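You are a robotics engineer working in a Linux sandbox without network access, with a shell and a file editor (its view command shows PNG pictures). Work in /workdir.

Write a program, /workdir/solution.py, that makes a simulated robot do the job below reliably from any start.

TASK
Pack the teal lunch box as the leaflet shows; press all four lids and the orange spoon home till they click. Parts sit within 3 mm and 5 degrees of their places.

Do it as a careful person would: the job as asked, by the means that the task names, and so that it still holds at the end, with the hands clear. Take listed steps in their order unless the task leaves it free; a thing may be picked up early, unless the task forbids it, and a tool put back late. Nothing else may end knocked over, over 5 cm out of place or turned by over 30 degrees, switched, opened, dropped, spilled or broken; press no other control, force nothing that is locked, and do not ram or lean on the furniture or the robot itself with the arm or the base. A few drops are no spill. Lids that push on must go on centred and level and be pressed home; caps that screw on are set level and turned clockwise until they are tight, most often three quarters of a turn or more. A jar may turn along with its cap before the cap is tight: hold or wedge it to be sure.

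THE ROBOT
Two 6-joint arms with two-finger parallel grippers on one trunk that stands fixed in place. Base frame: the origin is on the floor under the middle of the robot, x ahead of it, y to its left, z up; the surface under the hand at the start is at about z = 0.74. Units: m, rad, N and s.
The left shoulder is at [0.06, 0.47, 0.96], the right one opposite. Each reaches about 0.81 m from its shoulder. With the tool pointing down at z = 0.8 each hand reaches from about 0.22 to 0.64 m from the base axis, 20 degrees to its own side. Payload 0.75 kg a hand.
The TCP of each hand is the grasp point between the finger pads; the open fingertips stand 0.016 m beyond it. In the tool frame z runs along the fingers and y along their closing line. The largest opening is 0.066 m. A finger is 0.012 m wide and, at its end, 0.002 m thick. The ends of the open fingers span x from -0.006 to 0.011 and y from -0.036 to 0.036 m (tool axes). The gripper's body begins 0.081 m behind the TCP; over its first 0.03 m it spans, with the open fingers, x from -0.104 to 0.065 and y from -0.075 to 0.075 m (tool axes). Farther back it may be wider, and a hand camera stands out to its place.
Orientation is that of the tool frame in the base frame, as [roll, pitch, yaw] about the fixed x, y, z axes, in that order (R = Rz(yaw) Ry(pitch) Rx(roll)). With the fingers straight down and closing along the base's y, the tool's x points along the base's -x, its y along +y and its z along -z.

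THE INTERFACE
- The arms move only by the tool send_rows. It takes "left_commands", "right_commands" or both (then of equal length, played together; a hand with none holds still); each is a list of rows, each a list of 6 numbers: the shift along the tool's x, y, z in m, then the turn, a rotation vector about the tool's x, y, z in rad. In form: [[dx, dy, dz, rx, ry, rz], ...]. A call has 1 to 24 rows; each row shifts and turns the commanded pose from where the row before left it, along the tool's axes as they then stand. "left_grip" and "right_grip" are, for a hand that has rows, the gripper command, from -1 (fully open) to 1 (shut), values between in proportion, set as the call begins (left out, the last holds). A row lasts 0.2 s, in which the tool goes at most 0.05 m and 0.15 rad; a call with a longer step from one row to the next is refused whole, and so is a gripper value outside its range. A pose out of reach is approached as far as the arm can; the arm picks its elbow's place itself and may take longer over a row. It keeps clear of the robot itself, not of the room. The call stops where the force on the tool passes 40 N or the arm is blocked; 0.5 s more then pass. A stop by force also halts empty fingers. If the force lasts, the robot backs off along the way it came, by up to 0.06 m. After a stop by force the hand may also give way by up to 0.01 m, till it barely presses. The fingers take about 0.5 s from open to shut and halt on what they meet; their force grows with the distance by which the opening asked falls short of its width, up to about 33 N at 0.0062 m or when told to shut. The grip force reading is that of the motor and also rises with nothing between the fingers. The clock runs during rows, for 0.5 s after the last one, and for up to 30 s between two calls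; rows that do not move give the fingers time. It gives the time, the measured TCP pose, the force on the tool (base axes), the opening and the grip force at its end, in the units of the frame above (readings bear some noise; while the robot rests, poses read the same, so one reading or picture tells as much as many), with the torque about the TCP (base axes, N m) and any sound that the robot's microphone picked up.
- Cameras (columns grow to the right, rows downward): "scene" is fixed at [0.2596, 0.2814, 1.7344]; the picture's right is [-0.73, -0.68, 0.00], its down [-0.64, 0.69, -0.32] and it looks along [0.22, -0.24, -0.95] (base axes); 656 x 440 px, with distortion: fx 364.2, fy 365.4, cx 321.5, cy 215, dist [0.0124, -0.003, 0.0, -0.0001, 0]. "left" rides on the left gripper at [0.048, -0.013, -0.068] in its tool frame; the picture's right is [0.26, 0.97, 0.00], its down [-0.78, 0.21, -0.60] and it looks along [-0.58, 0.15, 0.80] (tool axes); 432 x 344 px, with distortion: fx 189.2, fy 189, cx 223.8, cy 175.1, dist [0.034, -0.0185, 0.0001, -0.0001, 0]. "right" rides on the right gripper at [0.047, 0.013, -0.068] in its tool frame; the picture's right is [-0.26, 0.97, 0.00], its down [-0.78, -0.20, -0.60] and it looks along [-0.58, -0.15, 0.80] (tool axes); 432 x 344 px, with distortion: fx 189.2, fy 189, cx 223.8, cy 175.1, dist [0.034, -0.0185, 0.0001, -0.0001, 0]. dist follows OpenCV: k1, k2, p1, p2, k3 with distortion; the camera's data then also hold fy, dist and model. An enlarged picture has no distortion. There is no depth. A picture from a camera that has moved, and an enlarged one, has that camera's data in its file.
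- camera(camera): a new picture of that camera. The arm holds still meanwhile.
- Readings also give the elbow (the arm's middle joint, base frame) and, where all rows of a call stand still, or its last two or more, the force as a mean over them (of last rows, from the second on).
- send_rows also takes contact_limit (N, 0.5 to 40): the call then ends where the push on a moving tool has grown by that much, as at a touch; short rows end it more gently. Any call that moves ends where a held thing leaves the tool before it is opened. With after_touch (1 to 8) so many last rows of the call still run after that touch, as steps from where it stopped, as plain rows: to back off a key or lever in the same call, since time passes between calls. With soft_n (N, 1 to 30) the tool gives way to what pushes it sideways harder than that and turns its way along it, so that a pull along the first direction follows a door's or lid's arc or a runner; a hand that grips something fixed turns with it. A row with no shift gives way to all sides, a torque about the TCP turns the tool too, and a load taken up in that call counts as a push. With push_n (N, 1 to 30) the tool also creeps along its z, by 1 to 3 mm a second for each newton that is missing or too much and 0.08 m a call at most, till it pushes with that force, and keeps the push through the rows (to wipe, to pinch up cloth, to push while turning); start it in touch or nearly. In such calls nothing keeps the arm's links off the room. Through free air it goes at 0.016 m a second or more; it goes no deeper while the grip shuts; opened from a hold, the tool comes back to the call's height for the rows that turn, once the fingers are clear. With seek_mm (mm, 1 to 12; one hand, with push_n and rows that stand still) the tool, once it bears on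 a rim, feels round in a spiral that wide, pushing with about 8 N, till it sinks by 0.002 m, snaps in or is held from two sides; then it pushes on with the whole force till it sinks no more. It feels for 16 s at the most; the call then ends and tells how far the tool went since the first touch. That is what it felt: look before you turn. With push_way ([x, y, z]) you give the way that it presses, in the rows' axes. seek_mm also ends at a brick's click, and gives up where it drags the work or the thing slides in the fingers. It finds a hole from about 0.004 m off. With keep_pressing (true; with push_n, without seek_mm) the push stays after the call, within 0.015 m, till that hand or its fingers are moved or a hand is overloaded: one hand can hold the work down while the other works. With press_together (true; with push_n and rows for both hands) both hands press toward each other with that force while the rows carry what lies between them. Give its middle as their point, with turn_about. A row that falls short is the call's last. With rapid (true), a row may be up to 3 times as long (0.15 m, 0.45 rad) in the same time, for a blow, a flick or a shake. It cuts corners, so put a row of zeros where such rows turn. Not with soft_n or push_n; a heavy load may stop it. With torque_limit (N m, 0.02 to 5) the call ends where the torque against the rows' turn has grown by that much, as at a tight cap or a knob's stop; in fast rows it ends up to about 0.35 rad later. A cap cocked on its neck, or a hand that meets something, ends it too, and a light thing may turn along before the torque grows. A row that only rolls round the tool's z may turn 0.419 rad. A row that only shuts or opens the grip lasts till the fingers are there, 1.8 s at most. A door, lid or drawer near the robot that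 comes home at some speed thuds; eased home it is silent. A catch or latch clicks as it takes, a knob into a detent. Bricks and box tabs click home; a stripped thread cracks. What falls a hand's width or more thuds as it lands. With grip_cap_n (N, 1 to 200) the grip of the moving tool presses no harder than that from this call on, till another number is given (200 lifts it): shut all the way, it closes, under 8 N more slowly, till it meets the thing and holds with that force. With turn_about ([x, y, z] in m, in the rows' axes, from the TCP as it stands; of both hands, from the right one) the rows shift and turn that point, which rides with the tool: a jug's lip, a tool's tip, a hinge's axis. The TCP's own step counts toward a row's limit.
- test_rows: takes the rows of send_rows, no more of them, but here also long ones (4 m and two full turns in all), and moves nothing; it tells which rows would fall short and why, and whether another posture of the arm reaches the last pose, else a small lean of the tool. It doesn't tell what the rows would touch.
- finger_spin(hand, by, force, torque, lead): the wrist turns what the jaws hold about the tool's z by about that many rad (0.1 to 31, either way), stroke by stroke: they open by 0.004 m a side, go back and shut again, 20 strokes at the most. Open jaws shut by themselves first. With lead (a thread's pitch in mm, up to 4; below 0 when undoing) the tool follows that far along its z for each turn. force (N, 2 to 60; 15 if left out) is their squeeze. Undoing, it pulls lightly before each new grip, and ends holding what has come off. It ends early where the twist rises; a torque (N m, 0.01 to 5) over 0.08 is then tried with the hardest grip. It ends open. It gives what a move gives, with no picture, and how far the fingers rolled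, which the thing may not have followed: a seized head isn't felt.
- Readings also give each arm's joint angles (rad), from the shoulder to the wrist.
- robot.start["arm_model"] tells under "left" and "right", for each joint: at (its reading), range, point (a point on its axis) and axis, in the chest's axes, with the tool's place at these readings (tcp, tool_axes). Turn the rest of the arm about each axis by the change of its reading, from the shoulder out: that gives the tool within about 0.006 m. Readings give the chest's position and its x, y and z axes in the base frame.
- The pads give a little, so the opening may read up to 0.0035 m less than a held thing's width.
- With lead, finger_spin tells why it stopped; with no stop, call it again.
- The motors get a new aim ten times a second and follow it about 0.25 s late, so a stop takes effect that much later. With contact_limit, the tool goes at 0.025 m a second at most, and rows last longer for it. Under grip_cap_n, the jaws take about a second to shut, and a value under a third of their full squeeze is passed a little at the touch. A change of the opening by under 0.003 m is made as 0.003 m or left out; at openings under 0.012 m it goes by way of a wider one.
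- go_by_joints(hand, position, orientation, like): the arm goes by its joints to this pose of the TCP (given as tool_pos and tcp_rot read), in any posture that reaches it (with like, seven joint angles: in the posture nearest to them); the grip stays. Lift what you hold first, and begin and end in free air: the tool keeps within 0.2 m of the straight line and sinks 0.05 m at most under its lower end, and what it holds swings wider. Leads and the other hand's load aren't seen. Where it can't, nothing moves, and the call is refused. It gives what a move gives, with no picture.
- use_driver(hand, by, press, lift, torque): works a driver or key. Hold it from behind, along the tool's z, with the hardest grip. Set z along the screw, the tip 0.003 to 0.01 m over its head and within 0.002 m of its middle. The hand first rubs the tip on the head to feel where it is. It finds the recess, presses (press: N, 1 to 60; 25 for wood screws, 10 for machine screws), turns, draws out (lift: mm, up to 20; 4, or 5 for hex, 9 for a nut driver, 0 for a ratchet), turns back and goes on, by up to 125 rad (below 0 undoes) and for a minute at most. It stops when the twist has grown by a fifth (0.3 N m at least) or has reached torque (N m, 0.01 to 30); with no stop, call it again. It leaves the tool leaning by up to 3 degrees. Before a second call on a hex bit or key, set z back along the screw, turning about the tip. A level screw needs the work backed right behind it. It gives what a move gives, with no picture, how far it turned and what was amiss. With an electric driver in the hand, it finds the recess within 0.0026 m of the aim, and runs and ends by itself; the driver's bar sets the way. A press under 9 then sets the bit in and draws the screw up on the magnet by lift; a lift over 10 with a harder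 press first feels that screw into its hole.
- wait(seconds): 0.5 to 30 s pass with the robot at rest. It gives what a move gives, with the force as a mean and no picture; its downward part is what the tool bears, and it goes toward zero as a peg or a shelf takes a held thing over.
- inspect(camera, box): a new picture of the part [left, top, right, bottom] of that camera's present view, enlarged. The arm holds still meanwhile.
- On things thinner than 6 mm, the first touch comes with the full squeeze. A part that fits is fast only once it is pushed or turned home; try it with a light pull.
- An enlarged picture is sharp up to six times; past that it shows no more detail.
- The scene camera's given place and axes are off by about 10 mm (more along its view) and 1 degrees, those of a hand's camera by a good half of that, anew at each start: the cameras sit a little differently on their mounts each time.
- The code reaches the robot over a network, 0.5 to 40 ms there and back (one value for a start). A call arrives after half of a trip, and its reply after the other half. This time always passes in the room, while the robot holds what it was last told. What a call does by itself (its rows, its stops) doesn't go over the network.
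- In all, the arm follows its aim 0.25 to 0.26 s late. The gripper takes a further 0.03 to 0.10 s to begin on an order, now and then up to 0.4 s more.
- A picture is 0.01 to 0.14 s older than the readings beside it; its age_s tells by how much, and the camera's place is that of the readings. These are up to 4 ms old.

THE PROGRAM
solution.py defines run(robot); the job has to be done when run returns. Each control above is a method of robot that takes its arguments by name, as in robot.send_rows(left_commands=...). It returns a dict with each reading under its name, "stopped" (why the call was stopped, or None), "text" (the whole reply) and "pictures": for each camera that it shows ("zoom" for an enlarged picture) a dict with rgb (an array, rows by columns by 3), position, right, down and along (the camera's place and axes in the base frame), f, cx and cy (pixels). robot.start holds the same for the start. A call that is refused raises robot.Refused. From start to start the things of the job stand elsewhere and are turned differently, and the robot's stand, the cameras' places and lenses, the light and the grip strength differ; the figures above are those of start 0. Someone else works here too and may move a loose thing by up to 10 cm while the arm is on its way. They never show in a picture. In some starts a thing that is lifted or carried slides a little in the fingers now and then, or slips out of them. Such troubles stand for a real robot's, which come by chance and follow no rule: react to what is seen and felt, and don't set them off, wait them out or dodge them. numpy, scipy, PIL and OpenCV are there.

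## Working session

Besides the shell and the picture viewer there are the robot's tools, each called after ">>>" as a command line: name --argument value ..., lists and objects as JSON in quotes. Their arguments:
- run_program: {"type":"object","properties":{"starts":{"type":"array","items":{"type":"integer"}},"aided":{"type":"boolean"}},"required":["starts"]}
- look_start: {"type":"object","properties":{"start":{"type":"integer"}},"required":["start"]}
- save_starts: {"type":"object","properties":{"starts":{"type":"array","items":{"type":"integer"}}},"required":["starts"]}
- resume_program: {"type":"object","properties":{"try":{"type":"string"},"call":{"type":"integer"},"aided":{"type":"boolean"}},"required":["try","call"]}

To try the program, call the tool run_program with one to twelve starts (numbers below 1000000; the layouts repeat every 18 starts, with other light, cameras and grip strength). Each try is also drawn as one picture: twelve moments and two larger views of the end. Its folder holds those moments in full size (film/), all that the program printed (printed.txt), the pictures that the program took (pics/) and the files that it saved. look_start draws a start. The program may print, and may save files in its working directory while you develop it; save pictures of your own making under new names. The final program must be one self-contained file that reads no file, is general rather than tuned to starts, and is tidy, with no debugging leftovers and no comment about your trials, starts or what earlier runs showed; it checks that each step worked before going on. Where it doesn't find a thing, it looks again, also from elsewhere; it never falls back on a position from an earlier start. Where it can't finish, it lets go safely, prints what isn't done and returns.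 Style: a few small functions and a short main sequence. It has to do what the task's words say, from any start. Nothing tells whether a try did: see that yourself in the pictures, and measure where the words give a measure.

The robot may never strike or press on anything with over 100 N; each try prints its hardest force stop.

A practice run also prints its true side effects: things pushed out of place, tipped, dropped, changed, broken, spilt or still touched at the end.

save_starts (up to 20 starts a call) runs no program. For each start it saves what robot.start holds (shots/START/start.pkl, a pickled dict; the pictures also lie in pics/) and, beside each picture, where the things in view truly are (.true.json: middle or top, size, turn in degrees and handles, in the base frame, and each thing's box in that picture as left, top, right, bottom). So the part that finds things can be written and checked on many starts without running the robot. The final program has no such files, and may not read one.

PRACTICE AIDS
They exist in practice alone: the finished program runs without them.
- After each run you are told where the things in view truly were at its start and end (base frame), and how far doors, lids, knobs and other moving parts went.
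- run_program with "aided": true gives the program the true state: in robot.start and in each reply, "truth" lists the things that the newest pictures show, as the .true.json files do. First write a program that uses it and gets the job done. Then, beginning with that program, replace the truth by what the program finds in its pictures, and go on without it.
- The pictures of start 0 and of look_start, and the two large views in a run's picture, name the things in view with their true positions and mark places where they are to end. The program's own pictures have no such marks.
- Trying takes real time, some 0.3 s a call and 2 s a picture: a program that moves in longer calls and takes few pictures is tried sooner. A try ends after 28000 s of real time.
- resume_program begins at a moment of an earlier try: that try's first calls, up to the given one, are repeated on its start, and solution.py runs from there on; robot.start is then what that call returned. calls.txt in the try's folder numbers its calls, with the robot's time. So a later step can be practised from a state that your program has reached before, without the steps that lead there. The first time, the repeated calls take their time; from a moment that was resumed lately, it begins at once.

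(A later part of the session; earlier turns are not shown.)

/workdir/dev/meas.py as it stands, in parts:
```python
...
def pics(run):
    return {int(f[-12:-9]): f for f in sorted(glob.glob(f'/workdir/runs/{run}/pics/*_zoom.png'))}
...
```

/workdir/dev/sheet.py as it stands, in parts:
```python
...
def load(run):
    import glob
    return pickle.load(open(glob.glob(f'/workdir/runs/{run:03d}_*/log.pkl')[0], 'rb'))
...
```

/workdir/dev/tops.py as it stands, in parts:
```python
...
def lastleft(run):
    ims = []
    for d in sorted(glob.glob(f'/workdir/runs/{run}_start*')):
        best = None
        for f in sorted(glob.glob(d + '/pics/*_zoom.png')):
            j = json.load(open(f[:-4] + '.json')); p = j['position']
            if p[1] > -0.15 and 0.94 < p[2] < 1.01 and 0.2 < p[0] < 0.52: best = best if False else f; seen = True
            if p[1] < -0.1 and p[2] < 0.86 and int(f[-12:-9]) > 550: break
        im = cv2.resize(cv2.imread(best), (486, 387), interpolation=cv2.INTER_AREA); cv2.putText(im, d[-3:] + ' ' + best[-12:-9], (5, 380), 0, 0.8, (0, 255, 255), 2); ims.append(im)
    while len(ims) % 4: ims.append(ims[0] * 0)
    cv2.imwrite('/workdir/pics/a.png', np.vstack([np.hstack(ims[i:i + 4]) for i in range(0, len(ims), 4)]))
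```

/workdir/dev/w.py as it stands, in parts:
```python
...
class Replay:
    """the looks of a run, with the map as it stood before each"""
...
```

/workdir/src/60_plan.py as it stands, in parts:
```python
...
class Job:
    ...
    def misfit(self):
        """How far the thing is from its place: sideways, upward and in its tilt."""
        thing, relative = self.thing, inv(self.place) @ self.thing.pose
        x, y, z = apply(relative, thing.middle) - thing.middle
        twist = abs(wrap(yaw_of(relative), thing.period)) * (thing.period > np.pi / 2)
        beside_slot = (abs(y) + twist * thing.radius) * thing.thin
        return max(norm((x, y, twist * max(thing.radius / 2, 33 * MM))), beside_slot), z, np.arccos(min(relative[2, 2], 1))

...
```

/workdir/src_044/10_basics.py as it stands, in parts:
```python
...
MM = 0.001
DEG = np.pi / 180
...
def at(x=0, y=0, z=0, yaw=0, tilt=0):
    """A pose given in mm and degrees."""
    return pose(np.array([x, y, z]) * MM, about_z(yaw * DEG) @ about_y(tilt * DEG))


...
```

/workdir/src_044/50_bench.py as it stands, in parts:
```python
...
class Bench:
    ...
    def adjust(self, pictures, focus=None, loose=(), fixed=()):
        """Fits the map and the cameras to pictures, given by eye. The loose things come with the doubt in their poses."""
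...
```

```bash
cd /workdir; cat src/*.py > solution.py; cut -c1-330 runs/046_start163/log.txt | grep -v swoop | head -70
```

```text
[4 500 391] mount True
[5 500 392] mount True
[6 500 393]   look l [ 2.11  2.    1.23  1.87 -0.32 -2.89] tealunbox:0.65/81 londiv:0.92/73 shodiv:0.71/17 shodiv:0.75/16 greguapot:0.38/17 redsalpot:0.75/44 yelquepot:0.57/40
[7 500 394]   look r [-5.26 -0.69 10.25  0.66 -1.93  1.1 ] tealunbox:0.76/85 londiv:0.80/26 shodiv:0.80/21 shodiv:0.82/46 yelquepot:0.39/14
[8 500 395]   look l [ 0.07  0.    0.04 -0.02 -0.01 -0.01] tealunbox:0.67/81 londiv:0.93/69 shodiv:0.76/17 shodiv:0.65/16 greguapot:0.41/18 redsalpot:0.77/44 yelquepot:0.55/40
[9 500 395]   look r [-0.05  0.01 -0.57  0.02  0.01  0.01] tealunbox:0.81/105 londiv:0.83/32 shodiv:0.77/26 shodiv:0.73/52 yelquepot:0.48/19
[10 502 396]   grip l 65.9 -> 65.7 0.1
[12 502 397]   look l [ 0.08 -0.09 -0.11  0.02  0.01 -0.03] r [-0.06  0.08 -0.18  0.    0.01  0.04] tealunbox:0.75/185 londiv:0.93/102 shodiv:0.79/44 shodiv:0.74/68 greguapot:0.36/18 redsalpot:0.75/47 yelquepot:0.74/61
[12 502 397] END yellow queso pot [2.39 0.   0.  ]  true [72.22 46.47 -3.  ] yaw 106 tilt [6] map-true [-0.2 -0.2 -1.6]
[12 502 397] STATE False [{'name': 'teal lunch box', 'centre': [0.341, 0.014, 0.769], 'size': [0.228, 0.158, 0.058], 'yaw': -95.0, 'tilt': 0, 'foot_top_z': [0.74, 0.798]}, {'name': 'yellow queso pot', 'centre': [0.381, -0.062, 0.766], 'size': [0.05, 0.05, 0.04], 'yaw': 11.0, 'tilt': 6, 'foot_top_z': [0.743, 0.789]}]
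[12 502 397] nudge yellow queso pot
[12 502 397] choose_pinch yellow queso pot
[12 502 398]   choose_pinch -> ('[71.87 45.69 37.6 ] [-24.     0.    75.22]', array([-1.62, -1.01,  0.  ]), np.float64(55.0)) cpu 1.0
[13 504 400]   grip l 65.9 -> 65.7 0.0
[16 509 404]   look l [ 0.02  0.02  0.05 -0.07  0.01 -0.  ] tealunbox:0.72/83 londiv:0.91/73 shodiv:0.68/18 shodiv:0.64/21 greguapot:0.40/21 redsalpot:0.78/41 yelquepot:0.44/37
[19 515 408]   look l [ 0.01 -0.06 -0.32 -0.05  0.02 -0.  ] tealunbox:0.62/78 londiv:0.93/71 shodiv:0.67/20 shodiv:0.67/32 greguapot:0.25/16 redsalpot:0.82/41 yelquepot:0.57/36
[20 516 409]   grip l 55.0 -> 54.6 0.0
[23 519 411]   lower True [ 0.08 -0.99 -0.22 -0.16 -0.27 -0.22]
[24 522 413]   grip l 0.0 -> 49.1 4.4
[29 526 417]   lower True [-0.67  0.49 -0.09  0.16  0.18  0.45]
[30 527 418]   grip l 55.0 -> 54.2 0.1
[33 531 421]   grip l 65.9 -> 65.9 0.1
[35 531 422]   look l [ 0.24  0.09  0.25 -0.    0.06 -0.12] r [-0.19 -0.07 -0.26  0.04 -0.    0.1 ] tealunbox:0.73/180 londiv:0.88/104 shodiv:0.83/43 shodiv:0.80/81 greguapot:0.19/17 redsalpot:0.78/42 yelquepot:0.77/49
[35 531 422] END yellow queso pot [1.74 0.   0.  ] done true [71.32 45.39 -5.  ] yaw 103 tilt [0] map-true [0.11 0.61 0.4 ]
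[35 531 422] STATE True [{'name': 'teal lunch box', 'centre': [0.341, 0.014, 0.769], 'size': [0.228, 0.158, 0.058], 'yaw': -95.0, 'tilt': 0, 'foot_top_z': [0.74, 0.798]}, {'name': 'yellow queso pot', 'centre': [0.38, -0.061, 0.764], 'size': [0.05, 0.05, 0.04], 'yaw': 8.0, 'tilt': 0, 'foot_top_z': [0.744, 0.784]}]
[35 531 422] nudge yellow queso pot
[35 531 422] choose_pinch yellow queso pot
[35 531 423]   choose_pinch -> ('[71.27 45.42 37.6 ] [-24.     0.    74.95]', array([-1.14, -0.8 ,  0.  ]), np.float64(55.0)) cpu 1.2
[36 534 424]   grip l 65.9 -> 65.9 0.1
[39 538 428]   look l [-0.02  0.01 -0.24  0.01 -0.03  0.  ] tealunbox:0.64/83 londiv:0.95/74 shodiv:0.75/20 shodiv:0.81/17 greguapot:0.36/21 redsalpot:0.80/41 yelquepot:0.73/37
[42 543 433]   look l [ 0.01  0.02  0.36  0.07 -0.02 -0.  ] tealunbox:0.57/78 londiv:0.92/71 shodiv:0.64/18 shodiv:0.79/25 greguapot:0.22/14 redsalpot:0.82/41 yelquepot:0.75/36
[43 545 434]   grip l 55.0 -> 55.0 0.0
[46 548 436]   lower True [-0.66 -0.64  1.36 -0.19 -0.28 -0.28]
[47 550 439]   grip l 0.0 -> 49.3 3.9
[52 554 444]   lower True [-0.62  0.32  0.27  0.17  0.08 -0.22]
[53 556 444]   grip l 55.0 -> 54.3 0.0
[56 561 449]   grip l 65.9 -> 65.9 0.0
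[58 561 450]   look l [-0.07 -0.03 -0.11 -0.06  0.06 -0.02] r [ 0.04  0.01  0.18  0.09 -0.02  0.01] tealunbox:0.72/177 londiv:0.90/102 shodiv:0.80/41 shodiv:0.79/77 greguapot:0.36/18 redsalpot:0.82/41 yelquepot:0.73/47
[58 561 450] END yellow queso pot [0.71 0.   0.  ] done true [69.5  43.22 -5.  ] yaw 104 tilt [0] map-true [0.84 1.15 0.4 ]
[58 561 450] STATE True [{'name': 'teal lunch box', 'centre': [0.341, 0.014, 0.769], 'size': [0.228, 0.158, 0.058], 'yaw': -95.0, 'tilt': 0, 'foot_top_z': [0.74, 0.798]}, {'name': 'yellow queso pot', 'centre': [0.378, -0.059, 0.764], 'size': [0.05, 0.05, 0.04], 'yaw': 9.0, 'tilt': 0, 'foot_top_z': [0.744, 0.784]}]
[58 561 450] cpu 6.634222629
```

```bash
cd /workdir && ./p <<'EOF'
from meas import *
R = Replay('046_start163'); R.L[0] = ('start', {}, pickle.load(open('/workdir/shots/163/start.pkl', 'rb')), None)
for n in (12, 35, 58):
    b, jobs, P, f, l = R.at(n, 0); j = jobs[5]
    if n == 12: j.thing.local = at(1, 0) @ j.seat
    b.adjust(P, f, l); a, h, t = j.misfit(); print(n, a / MM, h / MM, t / DEG)
P = pics('044_start169'); calls = [l.split() for l in open('/workdir/runs/044_start169/calls.txt')]; ins = [c for c in calls if c[3] == 'inspect']
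sel = []
for (n, f), c in zip(P.items(), ins):
    j = json.load(open(f[:-4] + '.json'))
    if float(c[1]) < 330: sel.append(f'{n}@{float(c[1]):.0f}:{np.round(j["position"], 2).tolist()}')
print(' '.join(sel))
EOF
```

```text
12 2.486588657901324 2.6952626028545237 1.506336327062705
35 1.762800365753691 0.18567262793689823 0.698365860661561
58 0.717814911104457 -0.16865899099381687 0.19085690389478643
1@0:[0.29, 0.1, 1.06] 2@0:[0.22, -0.1, 1.14] 9@10:[0.29, -0.13, 1.78] 12@14:[0.26, 0.23, 1.05] 13@14:[0.29, -0.13, 1.78] 17@19:[0.24, 0.35, 1.23] 20@23:[0.25, 0.23, 1.05] 24@26:[0.25, -0.27, 1.06] 29@31:[0.24, 0.35, 1.24] 33@38:[0.25, 0.23, 1.05] 34@38:[0.29, -0.13, 1.78] 38@43:[0.24, -0.38, 1.24] 42@48:[0.24, -0.26, 1.05] 47@53:[0.23, -0.38, 1.24] 48@58:[0.25, 0.23, 1.05] 49@58:[0.23, -0.38, 1.24] 55@66:[0.38, -0.12, 0.87] 59@72:[0.38, -0.12, 0.88] 77@96:[0.29, -0.13, 1.78] 84@110:[0.53, -0.19, 0.87] 88@116:[0.53, -0.19, 0.85] 97@131:[0.52, -0.38, 0.88] 106@146:[0.53, -0.19, 0.88] 114@161:[0.52, -0.38, 0.88] 122@175:[0.53, -0.19, 0.87] 126@181:[0.53, -0.19, 0.85] 135@194:[0.17, 0.3, 1.05] 136@194:[0.28, 0.05, 0.92] 140@200:[0.17, 0.3, 1.05] 141@200:[0.28, 0.05, 0.9] 146@212:[0.17, 0.3, 1.05] 147@212:[0.28, 0.05, 0.9] 158@225:[0.17, 0.3, 1.05] 159@225:[0.28, 0.05, 0.84] 165@233:[0.17, 0.3, 1.05] 166@233:[0.28, 0.05, 0.88] 171@242:[0.57, -0.4, 0.87] 174@248:[0.58, -0.4, 0.86] 182@260:[0.17, 0.3, 1.05] 183@260:[0.38, -0.06, 0.93] 188@269:[0.17, 0.3, 1.05] 189@269:[0.38, -0.06, 0.91] 191@273:[0.17, 0.3, 1.05] 192@273:[0.38, -0.06, 0.91] 201@285:[0.17, 0.3, 1.05] 202@285:[0.38, -0.06, 0.85] 208@293:[0.17, 0.3, 1.05] 209@294:[0.38, -0.06, 0.89] 214@301:[0.57, -0.29, 0.88] 219@312:[0.57, -0.3, 0.84] 227@323:[0.17, 0.3, 1.05] 228@323:[0.41, -0.07, 0.92] 231@329:[0.17, 0.3, 1.05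] 232@329:[0.41, -0.07, 0.89]
```

```bash
cd /workdir && ./p <<'EOF'
from meas import *
P = pics('044_start169'); ims = []
for n in (84, 88, 97, 122, 165, 208):
    im = cv2.resize(cv2.imread(P[n]), (648, 516)); im = (255 * (im / 255) ** 0.7).astype(np.uint8); cv2.putText(im, str(n), (5, 505), 0, 0.9, (0, 255, 255), 2); ims.append(im)
cv2.imwrite('/workdir/pics/a.png', np.vstack([np.hstack(ims[:3]), np.hstack(ims[3:])]))
EOF
```

```text
(no output)
```

View /workdir/pics/a.png

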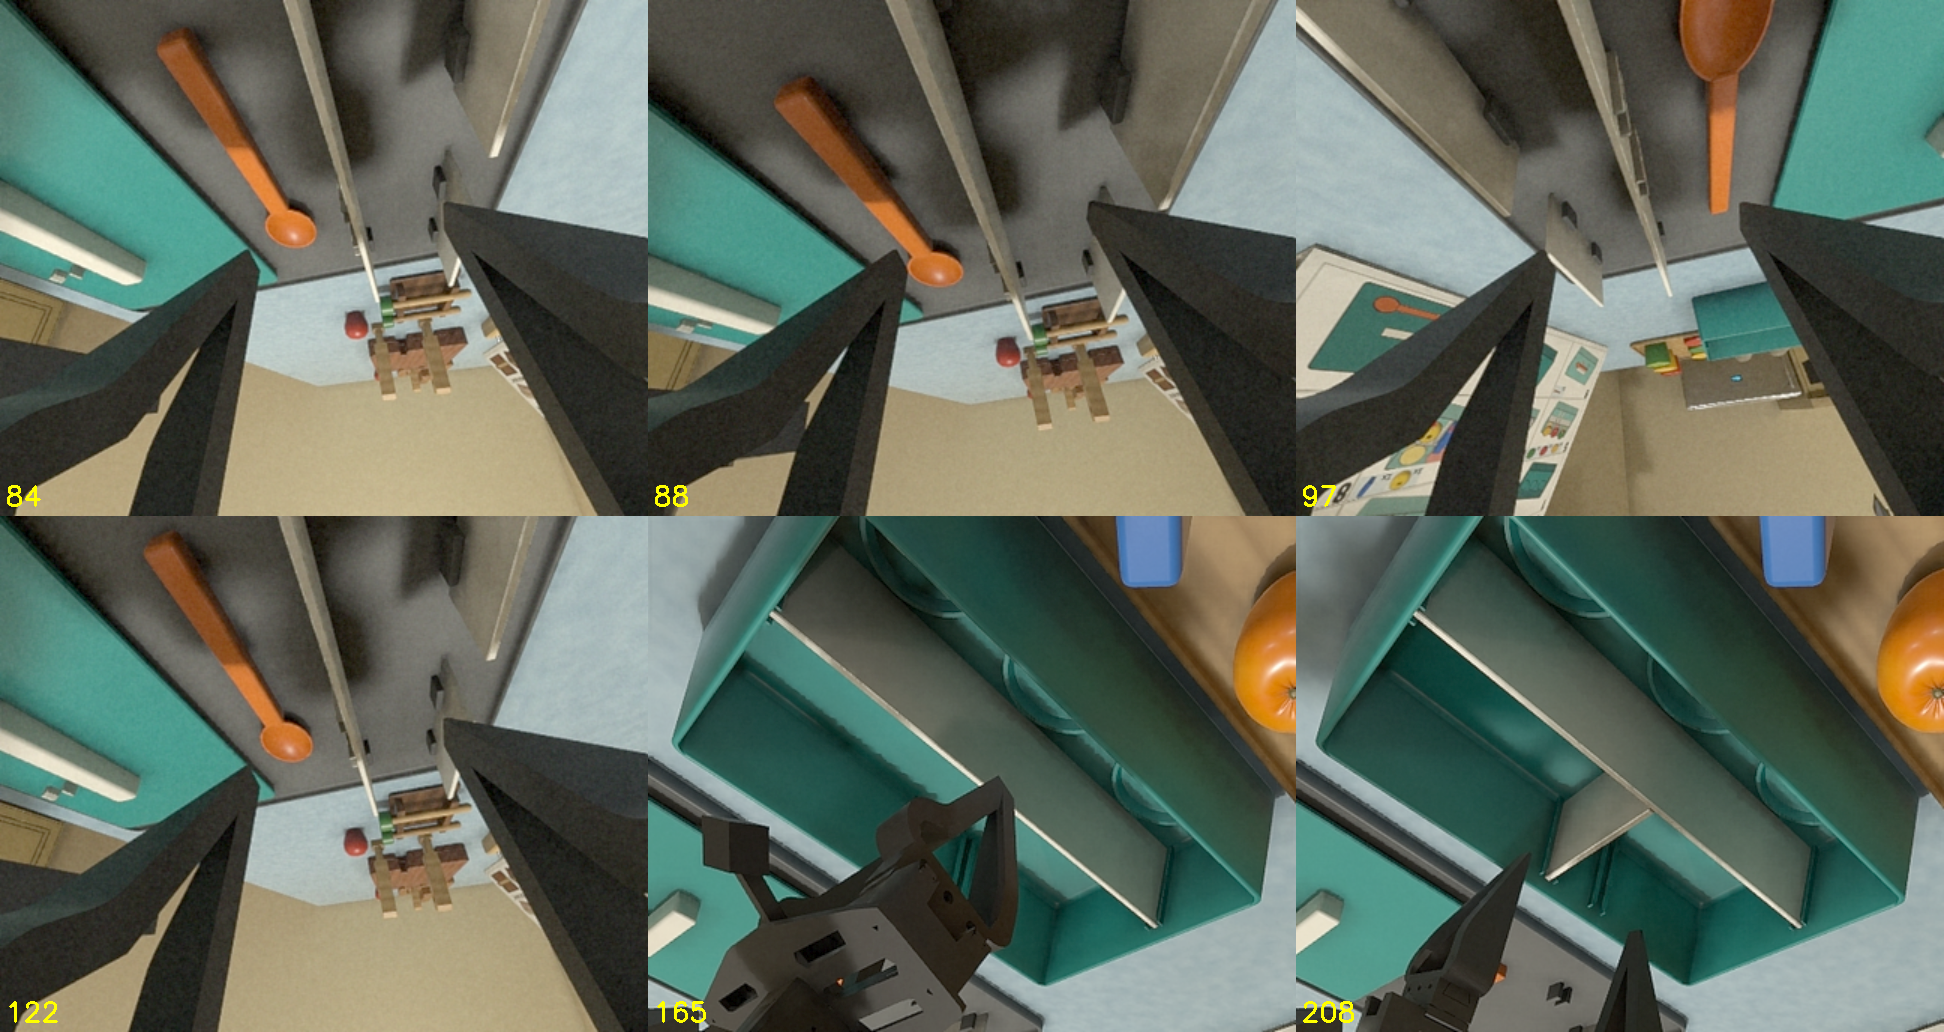

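```bash
cd /workdir && grep -c "other way round" runs/0[34]*/printed.txt runs/0[34]*/log.txt 2>/dev/null | grep -v ":0" ; cat src/*.py > solution.py && python3 -m py_compile solution.py && cp -r src src_047 && awk 'length > 132' solution.py | wc -l; diff <(cat src_044/*.py) solution.py
```

```text
runs/040_start151/printed.txt:1
runs/044_start169/printed.txt:4
runs/034_start70/log.txt:1
0
1275a1276
>     perch: float = np.inf  # from what height on it rests on the edge of its seat, and is dragged in
1300,1301c1301,1302
<         aside, height, tilt = self.misfit()
<         return aside < slack + self.leeway and height < self.stroke + (7 if self.soft else 3.5) * MM and tilt < 6 * DEG
---
>         (aside, height, tilt), vagueness = self.misfit(), 2 if self.soft else 1
>         return aside < slack + self.leeway and height < self.stroke + 3.5 * MM * vagueness and tilt < 6 * DEG * vagueness
1407c1408
<             if width + room * MM < job.grips.loose + 0.5 * MM:
---
>             if width + room * MM < 1.16 * job.grips.width:
1826a1828
>         perched = job.misfit()[1] > job.perch + job.leeway
1828c1830
<         job.done = job.seated(job.slack)
---
>         job.done = job.seated(job.slack) and not perched
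1844c1846
<     """Pinches the top of food that lies beside its seat, and drags it there."""
---
>     """Pinches the top of a thing that lies beside its seat, and drags it there."""
1951c1953
<     for help_home in [nudge] * 4 if job.soft else [tamp] * 2:
---
>     for help_home in [tamp] * 2 if job.stroke else [nudge] * 4:
1997c1999,2000
<     jobs = [Job(pot, bench.left, bench.box, at(x, 45, 4.3), Grips(48.5, [(0, 0, 25, 0, 0)]), (at(z=12),), drop=4 * MM)
---
>     grips = Grips(48.5, [(0, 0, 25, 0, 0)])
>     jobs = [Job(pot, bench.left, bench.box, at(x, 45, 4.3), grips, (at(z=12),), drop=4 * MM, perch=1.7 * MM)
```

>>> run_program --starts '[172,173,174,175,176,177,178,179,180,181,182,183]'

```text
start 172: the program ran to its end; ended at 1242 s after 746 calls; force stops 0; side effects: none; picture: runs/047_start172/film.png
truly, at the start (base frame, m): teal lunch box middle [0.506, -0.013, 0.769], turned 177.0 degrees; long divider middle [0.507, -0.282, 0.767], turned -94.0 degrees; short divider middle [0.568, -0.226, 0.767], turned -94.0 degrees; short divider middle [0.56, -0.345, 0.767], turned -94.0 degrees; green guacamole pot middle [0.57, 0.175, 0.764], turned 4.0 degrees; red salsa pot middle [0.558, 0.327, 0.764], turned 4.0 degrees; yellow queso pot middle [0.564, 0.251, 0.764], turned 4.0 degrees; foil burrito middle [0.391, 0.283, 0.762], turned -86.0 degrees; foil burrito middle [0.316, 0.277, 0.762], turned -86.0 degrees; blue ice pack middle [0.303, 0.173, 0.766], turned -43.0 degrees; mandarin middle [0.402, 0.17, 0.762], turned 4.0 degrees; green pot lid middle [0.48, 0.245, 0.749], turned 4.0 degrees; red pot lid middle [0.486, 0.169, 0.749], turned 4.0 degrees; yellow pot lid middle [0.474, 0.32, 0.749], turned 4.0 degrees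; lunch box lid middle [0.345, -0.272, 0.757], turned -94.0 degrees; orange spoon middle [0.463, -0.28, 0.749], turned -94.0 degrees
truly, at the end (base frame, m): teal lunch box middle [0.375, 0.004, 0.769], turned -173.0 degrees; green guacamole pot middle [0.45, -0.033, 0.764], turned -31.0 degrees; red salsa pot middle [0.38, -0.041, 0.764], turned -9.0 degrees; yellow queso pot middle [0.312, -0.048, 0.764], turned -77.0 degrees; foil burrito middle [0.427, 0.022, 0.762], turned 6.0 degrees; foil burrito middle [0.422, 0.064, 0.762], turned 7.0 degrees; blue ice pack middle [0.349, 0.033, 0.766], turned -84.0 degrees; mandarin middle [0.296, 0.028, 0.762], turned 61.0 degrees; green pot lid middle [0.45, -0.033, 0.782], turned 32.0 degrees; red pot lid middle [0.38, -0.041, 0.782], turned -15.0 degrees; yellow pot lid middle [0.312, -0.048, 0.782], turned 2.0 degrees; lunch box lid middle [0.375, 0.004, 0.806], turned -174.0 degrees; orange spoon middle [0.35, 0.052, 0.807], turned -174.0 degrees; bamboo tray middle [0.435, 0.241, 0.745], turned -85.0 degrees; grey drying tray middle [0.431, -0.277, 0.749], turned -94.0 degrees
The lunch box is packed and closed.

start 173: the program ran to its end; ended at 1391 s after 812 calls; force stops 0; side effects: none; picture: runs/047_start173/film.png
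truly, at the start (base frame, m): teal lunch box middle [0.475, 0.015, 0.769], turned -3.0 degrees; long divider middle [0.504, -0.286, 0.767], turned -92.0 degrees; short divider middle [0.562, -0.228, 0.767], turned -92.0 degrees; short divider middle [0.558, -0.348, 0.767], turned -92.0 degrees; green guacamole pot middle [0.57, 0.184, 0.764], turned 0.0 degrees; red salsa pot middle [0.569, 0.345, 0.764], turned 122.0 degrees; yellow queso pot middle [0.57, 0.26, 0.764], turned 0.0 degrees; foil burrito middle [0.4, 0.305, 0.762], turned -90.0 degrees; foil burrito middle [0.325, 0.305, 0.762], turned -90.0 degrees; blue ice pack middle [0.315, 0.192, 0.766], turned 0.0 degrees; mandarin middle [0.402, 0.192, 0.762], turned 0.0 degrees; green pot lid middle [0.486, 0.26, 0.749], turned 0.0 degrees; red pot lid middle [0.486, 0.184, 0.749], turned 0.0 degrees; yellow pot lid middle [0.486, 0.336, 0.749], turned 0.0 degrees; lunch box lid middle [0.341, -0.28, 0.757], turned -92.0 degrees; orange spoon middle [0.459, -0.285, 0.749], turned -92.0 degrees
truly, at the end (base frame, m): teal lunch box middle [0.362, 0.053, 0.769], turned 2.0 degrees; green guacamole pot middle [0.291, 0.094, 0.764], turned -84.0 degrees; red salsa pot middle [0.36, 0.098, 0.764], turned 127.0 degrees; yellow queso pot middle [0.429, 0.099, 0.764], turned -52.0 degrees; foil burrito middle [0.309, 0.039, 0.762], turned 2.0 degrees; foil burrito middle [0.311, -0.005, 0.762], turned 1.0 degrees; blue ice pack middle [0.385, 0.021, 0.766], turned -88.0 degrees; mandarin middle [0.438, 0.023, 0.762], turned 3.0 degrees; green pot lid middle [0.291, 0.094, 0.783], turned -39.0 degrees; red pot lid middle [0.36, 0.098, 0.782], turned -28.0 degrees; yellow pot lid middle [0.429, 0.099, 0.782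], turned -11.0 degrees; lunch box lid middle [0.362, 0.053, 0.806], turned 2.0 degrees; orange spoon middle [0.384, 0.003, 0.807], turned 2.0 degrees; grey drying tray middle [0.426, -0.283, 0.749], turned -92.0 degrees; bamboo tray middle [0.44, 0.26, 0.745], turned -90.0 degrees
blue ice pack: its place can't be reached as it is held
The lunch box is packed and closed.

start 174: the program ran to its end; ended at 1272 s after 796 calls; force stops 0; side effects: none; picture: runs/047_start174/film.png
truly, at the start (base frame, m): teal lunch box middle [0.475, 0.045, 0.769], turned -90.0 degrees; long divider middle [0.502, -0.233, 0.767], turned -87.0 degrees; short divider middle [0.555, -0.17, 0.767], turned -87.0 degrees; short divider middle [0.562, -0.29, 0.767], turned -87.0 degrees; green guacamole pot middle [0.576, 0.226, 0.764], turned 0.0 degrees; red salsa pot middle [0.577, 0.378, 0.764], turned 0.0 degrees; yellow queso pot middle [0.576, 0.302, 0.764], turned 0.0 degrees; foil burrito middle [0.425, 0.341, 0.762], turned -83.0 degrees; foil burrito middle [0.312, 0.321, 0.762], turned 120.0 degrees; blue ice pack middle [0.321, 0.236, 0.766], turned 0.0 degrees; mandarin middle [0.408, 0.235, 0.762], turned 0.0 degrees; green pot lid middle [0.492, 0.303, 0.749], turned 0.0 degrees; red pot lid middle [0.492, 0.227, 0.749], turned 0.0 degrees; yellow pot lid middle [0.493, 0.379, 0.749], turned 0.0 degrees; lunch box lid middle [0.339, -0.243, 0.757], turned -87.0 degrees; orange spoon middle [0.458, -0.236, 0.749], turned -87.0 degrees
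truly, at the end (base frame, m): teal lunch box middle [0.321, 0.025, 0.769], turned -90.0 degrees; long divider middle [0.331, 0.025, 0.767], turned -90.0 degrees; green guacamole pot middle [0.364, 0.094, 0.764], turned 34.0 degrees; red salsa pot middle [0.365, 0.025, 0.764], turned -11.0 degrees; yellow queso pot middle [0.366, -0.045, 0.764], turned 31.0 degrees; foil burrito middle [0.308, 0.078, 0.762], turned -90.0 degrees; foil burrito middle [0.267, 0.076, 0.762], turned 90.0 degrees; blue ice pack middle [0.29, 0.002, 0.766], turned 0.0 degrees; mandarin middle [0.289, -0.05, 0.762], turned -56.0 degrees; green pot lid middle [0.364, 0.094, 0.782], turned -15.0 degrees; red pot lid middle [0.365, 0.025, 0.782], turned 35.0 degrees; yellow pot lid middle [0.366, -0.045, 0.782], turned 52.0 degrees; lunch box lid middle [0.321, 0.025, 0.806], turned -90.0 degrees; orange spoon middle [0.271, 0.004, 0.807], turned -89.0 degrees; grey drying tray middle [0.426, -0.238, 0.749], turned -86.0 degrees; bamboo tray middle [0.446, 0.303, 0.745], turned -90.0 degrees
short divider: the short divider did not go down on to its seat
foil burrito: the foil burrito lay against something, and has to be laid flat first
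The lunch box is packed and closed.

start 175: the program ran to its end; ended at 1417 s after 884 calls; force stops 0; side effects: none; picture: runs/047_start175/film.png
truly, at the start (base frame, m): teal lunch box middle [0.534, 0.087, 0.769], turned -87.0 degrees; long divider middle [0.562, -0.19, 0.767], turned -86.0 degrees; short divider middle [0.615, -0.126, 0.767], turned -86.0 degrees; short divider middle [0.623, -0.246, 0.767], turned -86.0 degrees; green guacamole pot middle [0.636, 0.271, 0.764], turned -2.0 degrees; red salsa pot middle [0.642, 0.422, 0.764], turned -2.0 degrees; yellow queso pot middle [0.639, 0.346, 0.764], turned -2.0 degrees; foil burrito middle [0.471, 0.399, 0.762], turned -92.0 degrees; foil burrito middle [0.396, 0.402, 0.762], turned -92.0 degrees; blue ice pack middle [0.388, 0.309, 0.766], turned -154.0 degrees; mandarin middle [0.469, 0.286, 0.762], turned -2.0 degrees; green pot lid middle [0.555, 0.35, 0.749], turned -2.0 degrees; red pot lid middle [0.552, 0.274, 0.749], turned -2.0 degrees; yellow pot lid middle [0.559, 0.426, 0.749], turned -2.0 degrees; lunch box lid middle [0.4, -0.2, 0.757], turned -86.0 degrees; orange spoon middle [0.518, -0.193, 0.749], turned -86.0 degrees
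truly, at the end (base frame, m): teal lunch box middle [0.374, 0.094, 0.769], turned -93.0 degrees; green guacamole pot middle [0.422, 0.161, 0.764], turned -150.0 degrees; red salsa pot middle [0.419, 0.091, 0.764], turned -18.0 degrees; yellow queso pot middle [0.415, 0.021, 0.764], turned -35.0 degrees; foil burrito middle [0.365, 0.148, 0.762], turned -93.0 degrees; foil burrito middle [0.323, 0.149, 0.762], turned -93.0 degrees; blue ice pack middle [0.34, 0.074, 0.766], turned 176.0 degrees; mandarin middle [0.338, 0.021, 0.762], turned -96.0 degrees; green pot lid middle [0.422, 0.161, 0.782], turned -13.0 degrees; red pot lid middle [0.419, 0.091, 0.782], turned 33.0 degrees; yellow pot lid middle [0.415, 0.021, 0.782], turned 15.0 degrees; lunch box lid middle [0.374, 0.094, 0.806], turned -93.0 degrees; orange spoon middle [0.323, 0.077, 0.807], turned -93.0 degrees; grey drying tray middle [0.477, -0.196, 0.749], turned -86.0 degrees; bamboo tray middle [0.509, 0.352, 0.745], turned -92.0 degrees
red pot lid: the red pot lid does not sit right
lunch box lid: the lunch box lid did not go down on to its seat
lunch box lid: the lunch box lid did not go down on to its seat
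The lunch box is packed and closed.

start 176: the program ran to its end; ended at 1375 s after 820 calls; force stops 0; side effects: none; picture: runs/047_start176/film.png
truly, at the start (base frame, m): teal lunch box middle [0.486, -0.003, 0.769], turned 170.0 degrees; long divider middle [0.519, -0.284, 0.767], turned -89.0 degrees; short divider middle [0.574, -0.223, 0.767], turned -89.0 degrees; short divider middle [0.577, -0.343, 0.767], turned -89.0 degrees; green guacamole pot middle [0.565, 0.172, 0.764], turned 3.0 degrees; red salsa pot middle [0.581, 0.336, 0.764], turned 0.0 degrees; yellow queso pot middle [0.581, 0.26, 0.764], turned 0.0 degrees; foil burrito middle [0.411, 0.305, 0.762], turned -90.0 degrees; foil burrito middle [0.336, 0.305, 0.762], turned -90.0 degrees; blue ice pack middle [0.326, 0.192, 0.766], turned 0.0 degrees; mandarin middle [0.413, 0.192, 0.762], turned 0.0 degrees; green pot lid middle [0.497, 0.26, 0.749], turned 0.0 degrees; red pot lid middle [0.497, 0.184, 0.749], turned 0.0 degrees; yellow pot lid middle [0.497, 0.336, 0.749], turned 0.0 degrees; lunch box lid middle [0.356, -0.288, 0.757], turned -89.0 degrees; orange spoon middle [0.475, -0.286, 0.749], turned -89.0 degrees
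truly, at the end (base frame, m): teal lunch box middle [0.367, -0.002, 0.769], turned -178.0 degrees; green guacamole pot middle [0.438, -0.045, 0.764], turned -40.0 degrees; red salsa pot middle [0.369, -0.047, 0.764], turned -47.0 degrees; yellow queso pot middle [0.3, -0.05, 0.764], turned -108.0 degrees; foil burrito middle [0.418, 0.011, 0.762], turned 1.0 degrees; foil burrito middle [0.418, 0.053, 0.762], turned 2.0 degrees; blue ice pack middle [0.343, 0.029, 0.766], turned -88.0 degrees; mandarin middle [0.291, 0.028, 0.762], turned 16.0 degrees; green pot lid middle [0.438, -0.045, 0.782], turned 17.0 degrees; red pot lid middle [0.369, -0.047, 0.782], turned 22.0 degrees; yellow pot lid middle [0.3, -0.05, 0.782], turned 2.0 degrees; lunch box lid middle [0.367, -0.002, 0.806], turned -178.0 degrees; orange spoon middle [0.345, 0.047, 0.807], turned -179.0 degrees; grey drying tray middle [0.443, -0.286, 0.749], turned -89.0 degrees; bamboo tray middle [0.451, 0.26, 0.745], turned -90.0 degrees
The lunch box is packed and closed.

start 177: the program ran to its end; ended at 1372 s after 851 calls; force stops 0; side effects: none; picture: runs/047_start177/film.png
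truly, at the start (base frame, m): teal lunch box middle [0.492, -0.014, 0.769], turned 169.0 degrees; long divider middle [0.511, -0.294, 0.767], turned -96.0 degrees; short divider middle [0.574, -0.241, 0.767], turned -96.0 degrees; short divider middle [0.561, -0.36, 0.767], turned -96.0 degrees; green guacamole pot middle [0.563, 0.171, 0.764], turned 2.0 degrees; red salsa pot middle [0.57, 0.328, 0.764], turned 169.0 degrees; yellow queso pot middle [0.56, 0.247, 0.764], turned 2.0 degrees; foil burrito middle [0.381, 0.265, 0.762], turned 145.0 degrees; foil burrito middle [0.279, 0.266, 0.762], turned 85.0 degrees; blue ice pack middle [0.307, 0.17, 0.766], turned 2.0 degrees; mandarin middle [0.394, 0.173, 0.762], turned 2.0 degrees; green pot lid middle [0.476, 0.244, 0.749], turned 2.0 degrees; red pot lid middle [0.479, 0.168, 0.749], turned 2.0 degrees; yellow pot lid middle [0.473, 0.32, 0.749], turned 2.0 degrees; lunch box lid middle [0.349, -0.277, 0.757], turned -96.0 degrees; orange spoon middle [0.467, -0.29, 0.749], turned -96.0 degrees
truly, at the end (base frame, m): teal lunch box middle [0.395, 0.012, 0.769], turned -174.0 degrees; green guacamole pot middle [0.47, -0.026, 0.764], turned -40.0 degrees; red salsa pot middle [0.399, -0.033, 0.764], turned 74.0 degrees; yellow queso pot middle [0.33, -0.041, 0.764], turned -77.0 degrees; foil burrito middle [0.448, 0.028, 0.762], turned -174.0 degrees; foil burrito middle [0.441, 0.072, 0.762], turned -174.0 degrees; blue ice pack middle [0.37, 0.041, 0.766], turned -83.0 degrees; mandarin middle [0.316, 0.036, 0.762], turned 24.0 degrees; green pot lid middle [0.47, -0.026, 0.782], turned 28.0 degrees; red pot lid middle [0.399, -0.033, 0.783], turned 23.0 degrees; yellow pot lid middle [0.33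, -0.041, 0.783], turned -47.0 degrees; lunch box lid middle [0.395, 0.012, 0.806], turned -174.0 degrees; orange spoon middle [0.37, 0.06, 0.807], turned -175.0 degrees; bamboo tray middle [0.43, 0.242, 0.745], turned -88.0 degrees; grey drying tray middle [0.434, -0.286, 0.749], turned -96.0 degrees
foil burrito: the foil burrito lay against something, and has to be laid flat first
foil burrito: the foil burrito has slid in the fingers
foil burrito: the foil burrito has slid in the fingers
foil burrito: the left arm fell short: stopped in row 17 (left hand): the held thing left the tool; the commanded pose is now the measured one
foil burrito: the foil burrito is not where it was
The lunch box is packed and closed.

start 178: the program ran to its end; ended at 1735 s after 975 calls; force stops 0; side effects: none; picture: runs/047_start178/film.png
truly, at the start (base frame, m): teal lunch box middle [0.475, 0.145, 0.769], turned -90.0 degrees; long divider middle [0.522, -0.129, 0.767], turned -91.0 degrees; short divider middle [0.58, -0.07, 0.767], turned -91.0 degrees; short divider middle [0.577, -0.19, 0.767], turned -91.0 degrees; green guacamole pot middle [0.594, 0.323, 0.764], turned 1.0 degrees; red salsa pot middle [0.591, 0.475, 0.764], turned 1.0 degrees; yellow queso pot middle [0.592, 0.399, 0.764], turned 1.0 degrees; foil burrito middle [0.422, 0.441, 0.762], turned -89.0 degrees; foil burrito middle [0.347, 0.44, 0.762], turned -89.0 degrees; blue ice pack middle [0.339, 0.327, 0.766], turned 1.0 degrees; mandarin middle [0.426, 0.328, 0.762], turned 1.0 degrees; green pot lid middle [0.508, 0.398, 0.749], turned 1.0 degrees; red pot lid middle [0.51, 0.322, 0.749], turned 1.0 degrees; yellow pot lid middle [0.507, 0.474, 0.749], turned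 1.0 degrees; lunch box lid middle [0.359, -0.125, 0.757], turned -91.0 degrees; orange spoon middle [0.478, -0.128, 0.749], turned -91.0 degrees
truly, at the end (base frame, m): teal lunch box middle [0.349, 0.133, 0.769], turned -89.0 degrees; green guacamole pot middle [0.393, 0.205, 0.764], turned 43.0 degrees; red salsa pot middle [0.394, 0.135, 0.764], turned -84.0 degrees; yellow queso pot middle [0.397, 0.065, 0.764], turned -23.0 degrees; foil burrito middle [0.337, 0.185, 0.762], turned -89.0 degrees; foil burrito middle [0.294, 0.185, 0.762], turned -88.0 degrees; blue ice pack middle [0.317, 0.109, 0.766], turned 0.0 degrees; mandarin middle [0.317, 0.058, 0.762], turned -43.0 degrees; green pot lid middle [0.393, 0.205, 0.782], turned -27.0 degrees; red pot lid middle [0.394, 0.135, 0.782], turned -88.0 degrees; yellow pot lid middle [0.397, 0.065, 0.782], turned 24.0 degrees; lunch box lid middle [0.349, 0.133, 0.806], turned -89.0 degrees; orange spoon middle [0.3, 0.112, 0.807], turned -88.0 degrees; grey drying tray middle [0.443, -0.127, 0.749], turned -92.0 degrees; bamboo tray middle [0.463, 0.397, 0.745], turned -89.0 degrees
long divider: the long divider did not go down on to its seat
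orange spoon: the orange spoon did not go down on to its seat
The lunch box is packed and closed.

start 179: the program ran to its end; ended at 1460 s after 872 calls; force stops 0; side effects: none; picture: runs/047_start179/film.png
truly, at the start (base frame, m): teal lunch box middle [0.48, 0.041, 0.769], turned 14.0 degrees; long divider middle [0.501, -0.239, 0.767], turned -91.0 degrees; short divider middle [0.559, -0.18, 0.767], turned -91.0 degrees; short divider middle [0.556, -0.3, 0.767], turned -91.0 degrees; green guacamole pot middle [0.577, 0.218, 0.764], turned -1.0 degrees; red salsa pot middle [0.578, 0.37, 0.764], turned -1.0 degrees; yellow queso pot middle [0.578, 0.294, 0.764], turned -1.0 degrees; foil burrito middle [0.419, 0.35, 0.762], turned -100.0 degrees; foil burrito middle [0.329, 0.39, 0.762], turned -179.0 degrees; blue ice pack middle [0.322, 0.228, 0.766], turned -1.0 degrees; mandarin middle [0.409, 0.227, 0.762], turned -1.0 degrees; green pot lid middle [0.494, 0.294, 0.749], turned -1.0 degrees; red pot lid middle [0.493, 0.218, 0.749], turned -1.0 degrees; yellow pot lid middle [0.494, 0.37, 0.749], turned -1.0 degrees; lunch box lid middle [0.338, -0.235, 0.757], turned -91.0 degrees; orange spoon middle [0.457, -0.238, 0.749], turned -91.0 degrees
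truly, at the end (base frame, m): teal lunch box middle [0.363, 0.057, 0.769], turned 1.0 degrees; green guacamole pot middle [0.293, 0.1, 0.764], turned -77.0 degrees; red salsa pot middle [0.362, 0.101, 0.764], turned -70.0 degrees; yellow queso pot middle [0.433, 0.102, 0.764], turned -57.0 degrees; foil burrito middle [0.31, 0.044, 0.762], turned 1.0 degrees; foil burrito middle [0.311, 0.002, 0.762], turned -179.0 degrees; blue ice pack middle [0.386, 0.024, 0.766], turned -89.0 degrees; mandarin middle [0.438, 0.026, 0.762], turned -1.0 degrees; green pot lid middle [0.293, 0.1, 0.782], turned -42.0 degrees; red pot lid middle [0.363, 0.101, 0.783], turned -10.0 degrees; yellow pot lid middle [0.433, 0.102, 0.782], turned 0.0 degrees; lunch box lid middle [0.363, 0.057, 0.806], turned 1.0 degrees; orange spoon middle [0.384, 0.007, 0.807], turned 0.0 degrees; grey drying tray middle [0.423, -0.237, 0.749], turned -91.0 degrees; bamboo tray middle [0.448, 0.295, 0.745], turned -91.0 degrees
long divider: the long divider did not go down on to its seat
foil burrito: the foil burrito lay against something, and has to be laid flat first
foil burrito: the foil burrito lay against something, and has to be laid flat first
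The lunch box is packed and closed.

start 180: the program ran to its end; ended at 1166 s after 733 calls; force stops 0; side effects: none; picture: runs/047_start180/film.png
truly, at the start (base frame, m): teal lunch box middle [0.475, -0.005, 0.769], turned -90.0 degrees; long divider middle [0.525, -0.283, 0.767], turned -85.0 degrees; short divider middle [0.577, -0.218, 0.767], turned -85.0 degrees; short divider middle [0.586, -0.338, 0.767], turned -85.0 degrees; green guacamole pot middle [0.59, 0.177, 0.764], turned 2.0 degrees; red salsa pot middle [0.558, 0.326, 0.764], turned 115.0 degrees; yellow queso pot middle [0.587, 0.253, 0.764], turned 2.0 degrees; foil burrito middle [0.415, 0.291, 0.762], turned -88.0 degrees; foil burrito middle [0.34, 0.288, 0.762], turned -88.0 degrees; blue ice pack middle [0.319, 0.178, 0.766], turned 125.0 degrees; mandarin middle [0.421, 0.178, 0.762], turned 2.0 degrees; green pot lid middle [0.503, 0.25, 0.749], turned 2.0 degrees; red pot lid middle [0.506, 0.174, 0.749], turned 2.0 degrees; yellow pot lid middle [0.478, 0.329, 0.749], turned -84.0 degrees; lunch box lid middle [0.362, -0.295, 0.757], turned -85.0 degrees; orange spoon middle [0.481, -0.286, 0.749], turned -85.0 degrees
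truly, at the end (base frame, m): teal lunch box middle [0.347, 0.012, 0.769], turned -88.0 degrees; long divider middle [0.358, 0.012, 0.767], turned -88.0 degrees; green guacamole pot middle [0.39, 0.082, 0.764], turned 48.0 degrees; red salsa pot middle [0.391, 0.013, 0.764], turned 115.0 degrees; yellow queso pot middle [0.393, -0.058, 0.764], turned 10.0 degrees; foil burrito middle [0.335, 0.063, 0.762], turned -89.0 degrees; foil burrito middle [0.291, 0.063, 0.762], turned -88.0 degrees; blue ice pack middle [0.315, -0.011, 0.766], turned -179.0 degrees; mandarin middle [0.315, -0.065, 0.762], turned -53.0 degrees; green pot lid middle [0.39, 0.082, 0.782], turned 3.0 degrees; red pot lid middle [0.391, 0.013, 0.782], turned 33.0 degrees; yellow pot lid middle [0.393, -0.058, 0.782], turned -18.0 degrees; lunch box lid middle [0.347, 0.012, 0.806], turned -88.0 degrees; orange spoon middle [0.297, -0.01, 0.807], turned -89.0 degrees; bamboo tray middle [0.457, 0.248, 0.745], turned -88.0 degrees; grey drying tray middle [0.448, -0.289, 0.749], turned -85.0 degrees
long divider: the fingers did not get down to the teal lunch box
The lunch box is packed and closed.

start 181: the program ran to its end; ended at 1199 s after 729 calls; force stops 0; side effects: none; picture: runs/047_start181/film.png
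truly, at the start (base frame, m): teal lunch box middle [0.48, -0.001, 0.769], turned -92.0 degrees; long divider middle [0.503, -0.289, 0.767], turned -87.0 degrees; short divider middle [0.556, -0.225, 0.767], turned -87.0 degrees; short divider middle [0.564, -0.345, 0.767], turned -87.0 degrees; green guacamole pot middle [0.577, 0.184, 0.764], turned 0.0 degrees; red salsa pot middle [0.564, 0.325, 0.764], turned 89.0 degrees; yellow queso pot middle [0.577, 0.26, 0.764], turned 0.0 degrees; foil burrito middle [0.406, 0.304, 0.762], turned -90.0 degrees; foil burrito middle [0.331, 0.303, 0.762], turned -90.0 degrees; blue ice pack middle [0.322, 0.19, 0.766], turned 0.0 degrees; mandarin middle [0.409, 0.191, 0.762], turned 0.0 degrees; green pot lid middle [0.493, 0.259, 0.749], turned 0.0 degrees; red pot lid middle [0.493, 0.183, 0.749], turned 0.0 degrees; yellow pot lid middle [0.492, 0.335, 0.749], turned 0.0 degrees; lunch box lid middle [0.34, -0.298, 0.757], turned -87.0 degrees; orange spoon middle [0.459, -0.291, 0.749], turned -87.0 degrees
truly, at the end (base frame, m): teal lunch box middle [0.334, 0.018, 0.769], turned -94.0 degrees; long divider middle [0.345, 0.017, 0.767], turned -94.0 degrees; green guacamole pot middle [0.384, 0.085, 0.764], turned 46.0 degrees; red salsa pot middle [0.379, 0.015, 0.764], turned 86.0 degrees; yellow queso pot middle [0.374, -0.055, 0.764], turned -13.0 degrees; foil burrito middle [0.327, 0.071, 0.762], turned -93.0 degrees; foil burrito middle [0.284, 0.075, 0.762], turned -94.0 degrees; blue ice pack middle [0.3, -0.001, 0.766], turned -4.0 degrees; mandarin middle [0.297, -0.055, 0.762], turned -89.0 degrees; green pot lid middle [0.384, 0.085, 0.782], turned -14.0 degrees; red pot lid middle [0.379,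 0.015, 0.782], turned 27.0 degrees; yellow pot lid middle [0.374, -0.055, 0.782], turned 43.0 degrees; lunch box lid middle [0.334, 0.018, 0.806], turned -94.0 degrees; orange spoon middle [0.283, 0.001, 0.807], turned -94.0 degrees; grey drying tray middle [0.426, -0.293, 0.749], turned -87.0 degrees; bamboo tray middle [0.447, 0.259, 0.745], turned -90.0 degrees
The lunch box is packed and closed.

start 182: the program ran to its end; ended at 1239 s after 764 calls; force stops 0; side effects: none; picture: runs/047_start182/film.png
truly, at the start (base frame, m): teal lunch box middle [0.473, 0.042, 0.769], turned -84.0 degrees; long divider middle [0.509, -0.248, 0.767], turned -93.0 degrees; short divider middle [0.569, -0.191, 0.767], turned -93.0 degrees; short divider middle [0.563, -0.311, 0.767], turned -93.0 degrees; green guacamole pot middle [0.57, 0.234, 0.764], turned 0.0 degrees; red salsa pot middle [0.57, 0.386, 0.764], turned 0.0 degrees; yellow queso pot middle [0.57, 0.31, 0.764], turned 0.0 degrees; foil burrito middle [0.4, 0.355, 0.762], turned -90.0 degrees; foil burrito middle [0.325, 0.355, 0.762], turned -90.0 degrees; blue ice pack middle [0.315, 0.242, 0.766], turned 0.0 degrees; mandarin middle [0.402, 0.242, 0.762], turned 0.0 degrees; green pot lid middle [0.486, 0.31, 0.749], turned 0.0 degrees; red pot lid middle [0.486, 0.234, 0.749], turned 0.0 degrees; yellow pot lid middle [0.486, 0.386, 0.749], turned 0.0 degrees; lunch box lid middle [0.346, -0.24, 0.757], turned -93.0 degrees; orange spoon middle [0.472, -0.203, 0.749], turned -98.0 degrees
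truly, at the end (base frame, m): teal lunch box middle [0.345, 0.047, 0.769], turned -82.0 degrees; green guacamole pot middle [0.38, 0.122, 0.764], turned 43.0 degrees; red salsa pot middle [0.39, 0.053, 0.764], turned -7.0 degrees; yellow queso pot middle [0.399, -0.016, 0.764], turned 39.0 degrees; foil burrito middle [0.326, 0.098, 0.762], turned -82.0 degrees; foil burrito middle [0.283, 0.093, 0.762], turned -82.0 degrees; blue ice pack middle [0.316, 0.021, 0.766], turned 8.0 degrees; mandarin middle [0.323, -0.032, 0.762], turned -53.0 degrees; green pot lid middle [0.38, 0.122, 0.782], turned 15.0 degrees; red pot lid middle [0.39, 0.053, 0.782], turned 56.0 degrees; yellow pot lid middle [0.399, -0.016, 0.782], turned -76.0 degrees; lunch box lid middle [0.345, 0.047, 0.806], turned -82.0 degrees; orange spoon middle [0.298, 0.02, 0.807], turned -82.0 degrees; grey drying tray middle [0.437, -0.243, 0.749], turned -93.0 degrees; bamboo tray middle [0.44, 0.31, 0.745], turned -90.0 degrees
lunch box lid: the right arm fell short: stopped in row 6 (right hand): the held thing left the tool; the commanded pose is now the measured one
The lunch box is packed and closed.

start 183: the program ran to its end; ended at 1238 s after 775 calls; force stops 0; side effects: none; picture: runs/047_start183/film.png
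truly, at the start (base frame, m): teal lunch box middle [0.532, 0.136, 0.769], turned -93.0 degrees; long divider middle [0.57, -0.142, 0.767], turned -87.0 degrees; short divider middle [0.624, -0.079, 0.767], turned -87.0 degrees; short divider middle [0.63, -0.199, 0.767], turned -87.0 degrees; green guacamole pot middle [0.624, 0.324, 0.764], turned -1.0 degrees; red salsa pot middle [0.626, 0.475, 0.764], turned -1.0 degrees; yellow queso pot middle [0.625, 0.4, 0.764], turned -1.0 degrees; foil burrito middle [0.455, 0.447, 0.762], turned -91.0 degrees; foil burrito middle [0.38, 0.448, 0.762], turned -91.0 degrees; blue ice pack middle [0.36, 0.32, 0.766], turned -150.0 degrees; mandarin middle [0.456, 0.334, 0.762], turned -1.0 degrees; green pot lid middle [0.541, 0.401, 0.749], turned -1.0 degrees; red pot lid middle [0.54, 0.325, 0.749], turned -1.0 degrees; yellow pot lid middle [0.542, 0.477, 0.749], turned -1.0 degrees; lunch box lid middle [0.408, -0.15, 0.757], turned -87.0 degrees; orange spoon middle [0.526, -0.144, 0.749], turned -87.0 degrees
truly, at the end (base frame, m): teal lunch box middle [0.391, 0.111, 0.769], turned -79.0 degrees; long divider middle [0.401, 0.113, 0.767], turned -79.0 degrees; short divider middle [0.36, 0.099, 0.767], turned -169.0 degrees; green guacamole pot middle [0.422, 0.188, 0.764], turned 45.0 degrees; red salsa pot middle [0.436, 0.119, 0.764], turned 0.0 degrees; yellow queso pot middle [0.449, 0.051, 0.764], turned 1.0 degrees; foil burrito middle [0.37, 0.161, 0.762], turned -79.0 degrees; foil burrito middle [0.329, 0.153, 0.762], turned -79.0 degrees; blue ice pack middle [0.363, 0.083, 0.766], turned -169.0 degrees; mandarin middle [0.372, 0.032, 0.762], turned -64.0 degrees; green pot lid middle [0.422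, 0.188, 0.782], turned 18.0 degrees; red pot lid middle [0.436, 0.119, 0.782], turned 47.0 degrees; yellow pot lid middle [0.449, 0.051, 0.782], turned -64.0 degrees; lunch box lid middle [0.391, 0.111, 0.806], turned -79.0 degrees; orange spoon middle [0.346, 0.082, 0.807], turned -79.0 degrees; grey drying tray middle [0.474, -0.152, 0.749], turned -86.0 degrees
foil burrito: the left arm fell short: stopped in row 5 (left hand): the held thing left the tool; the commanded pose is now the measured one
The lunch box is packed and closed.
```

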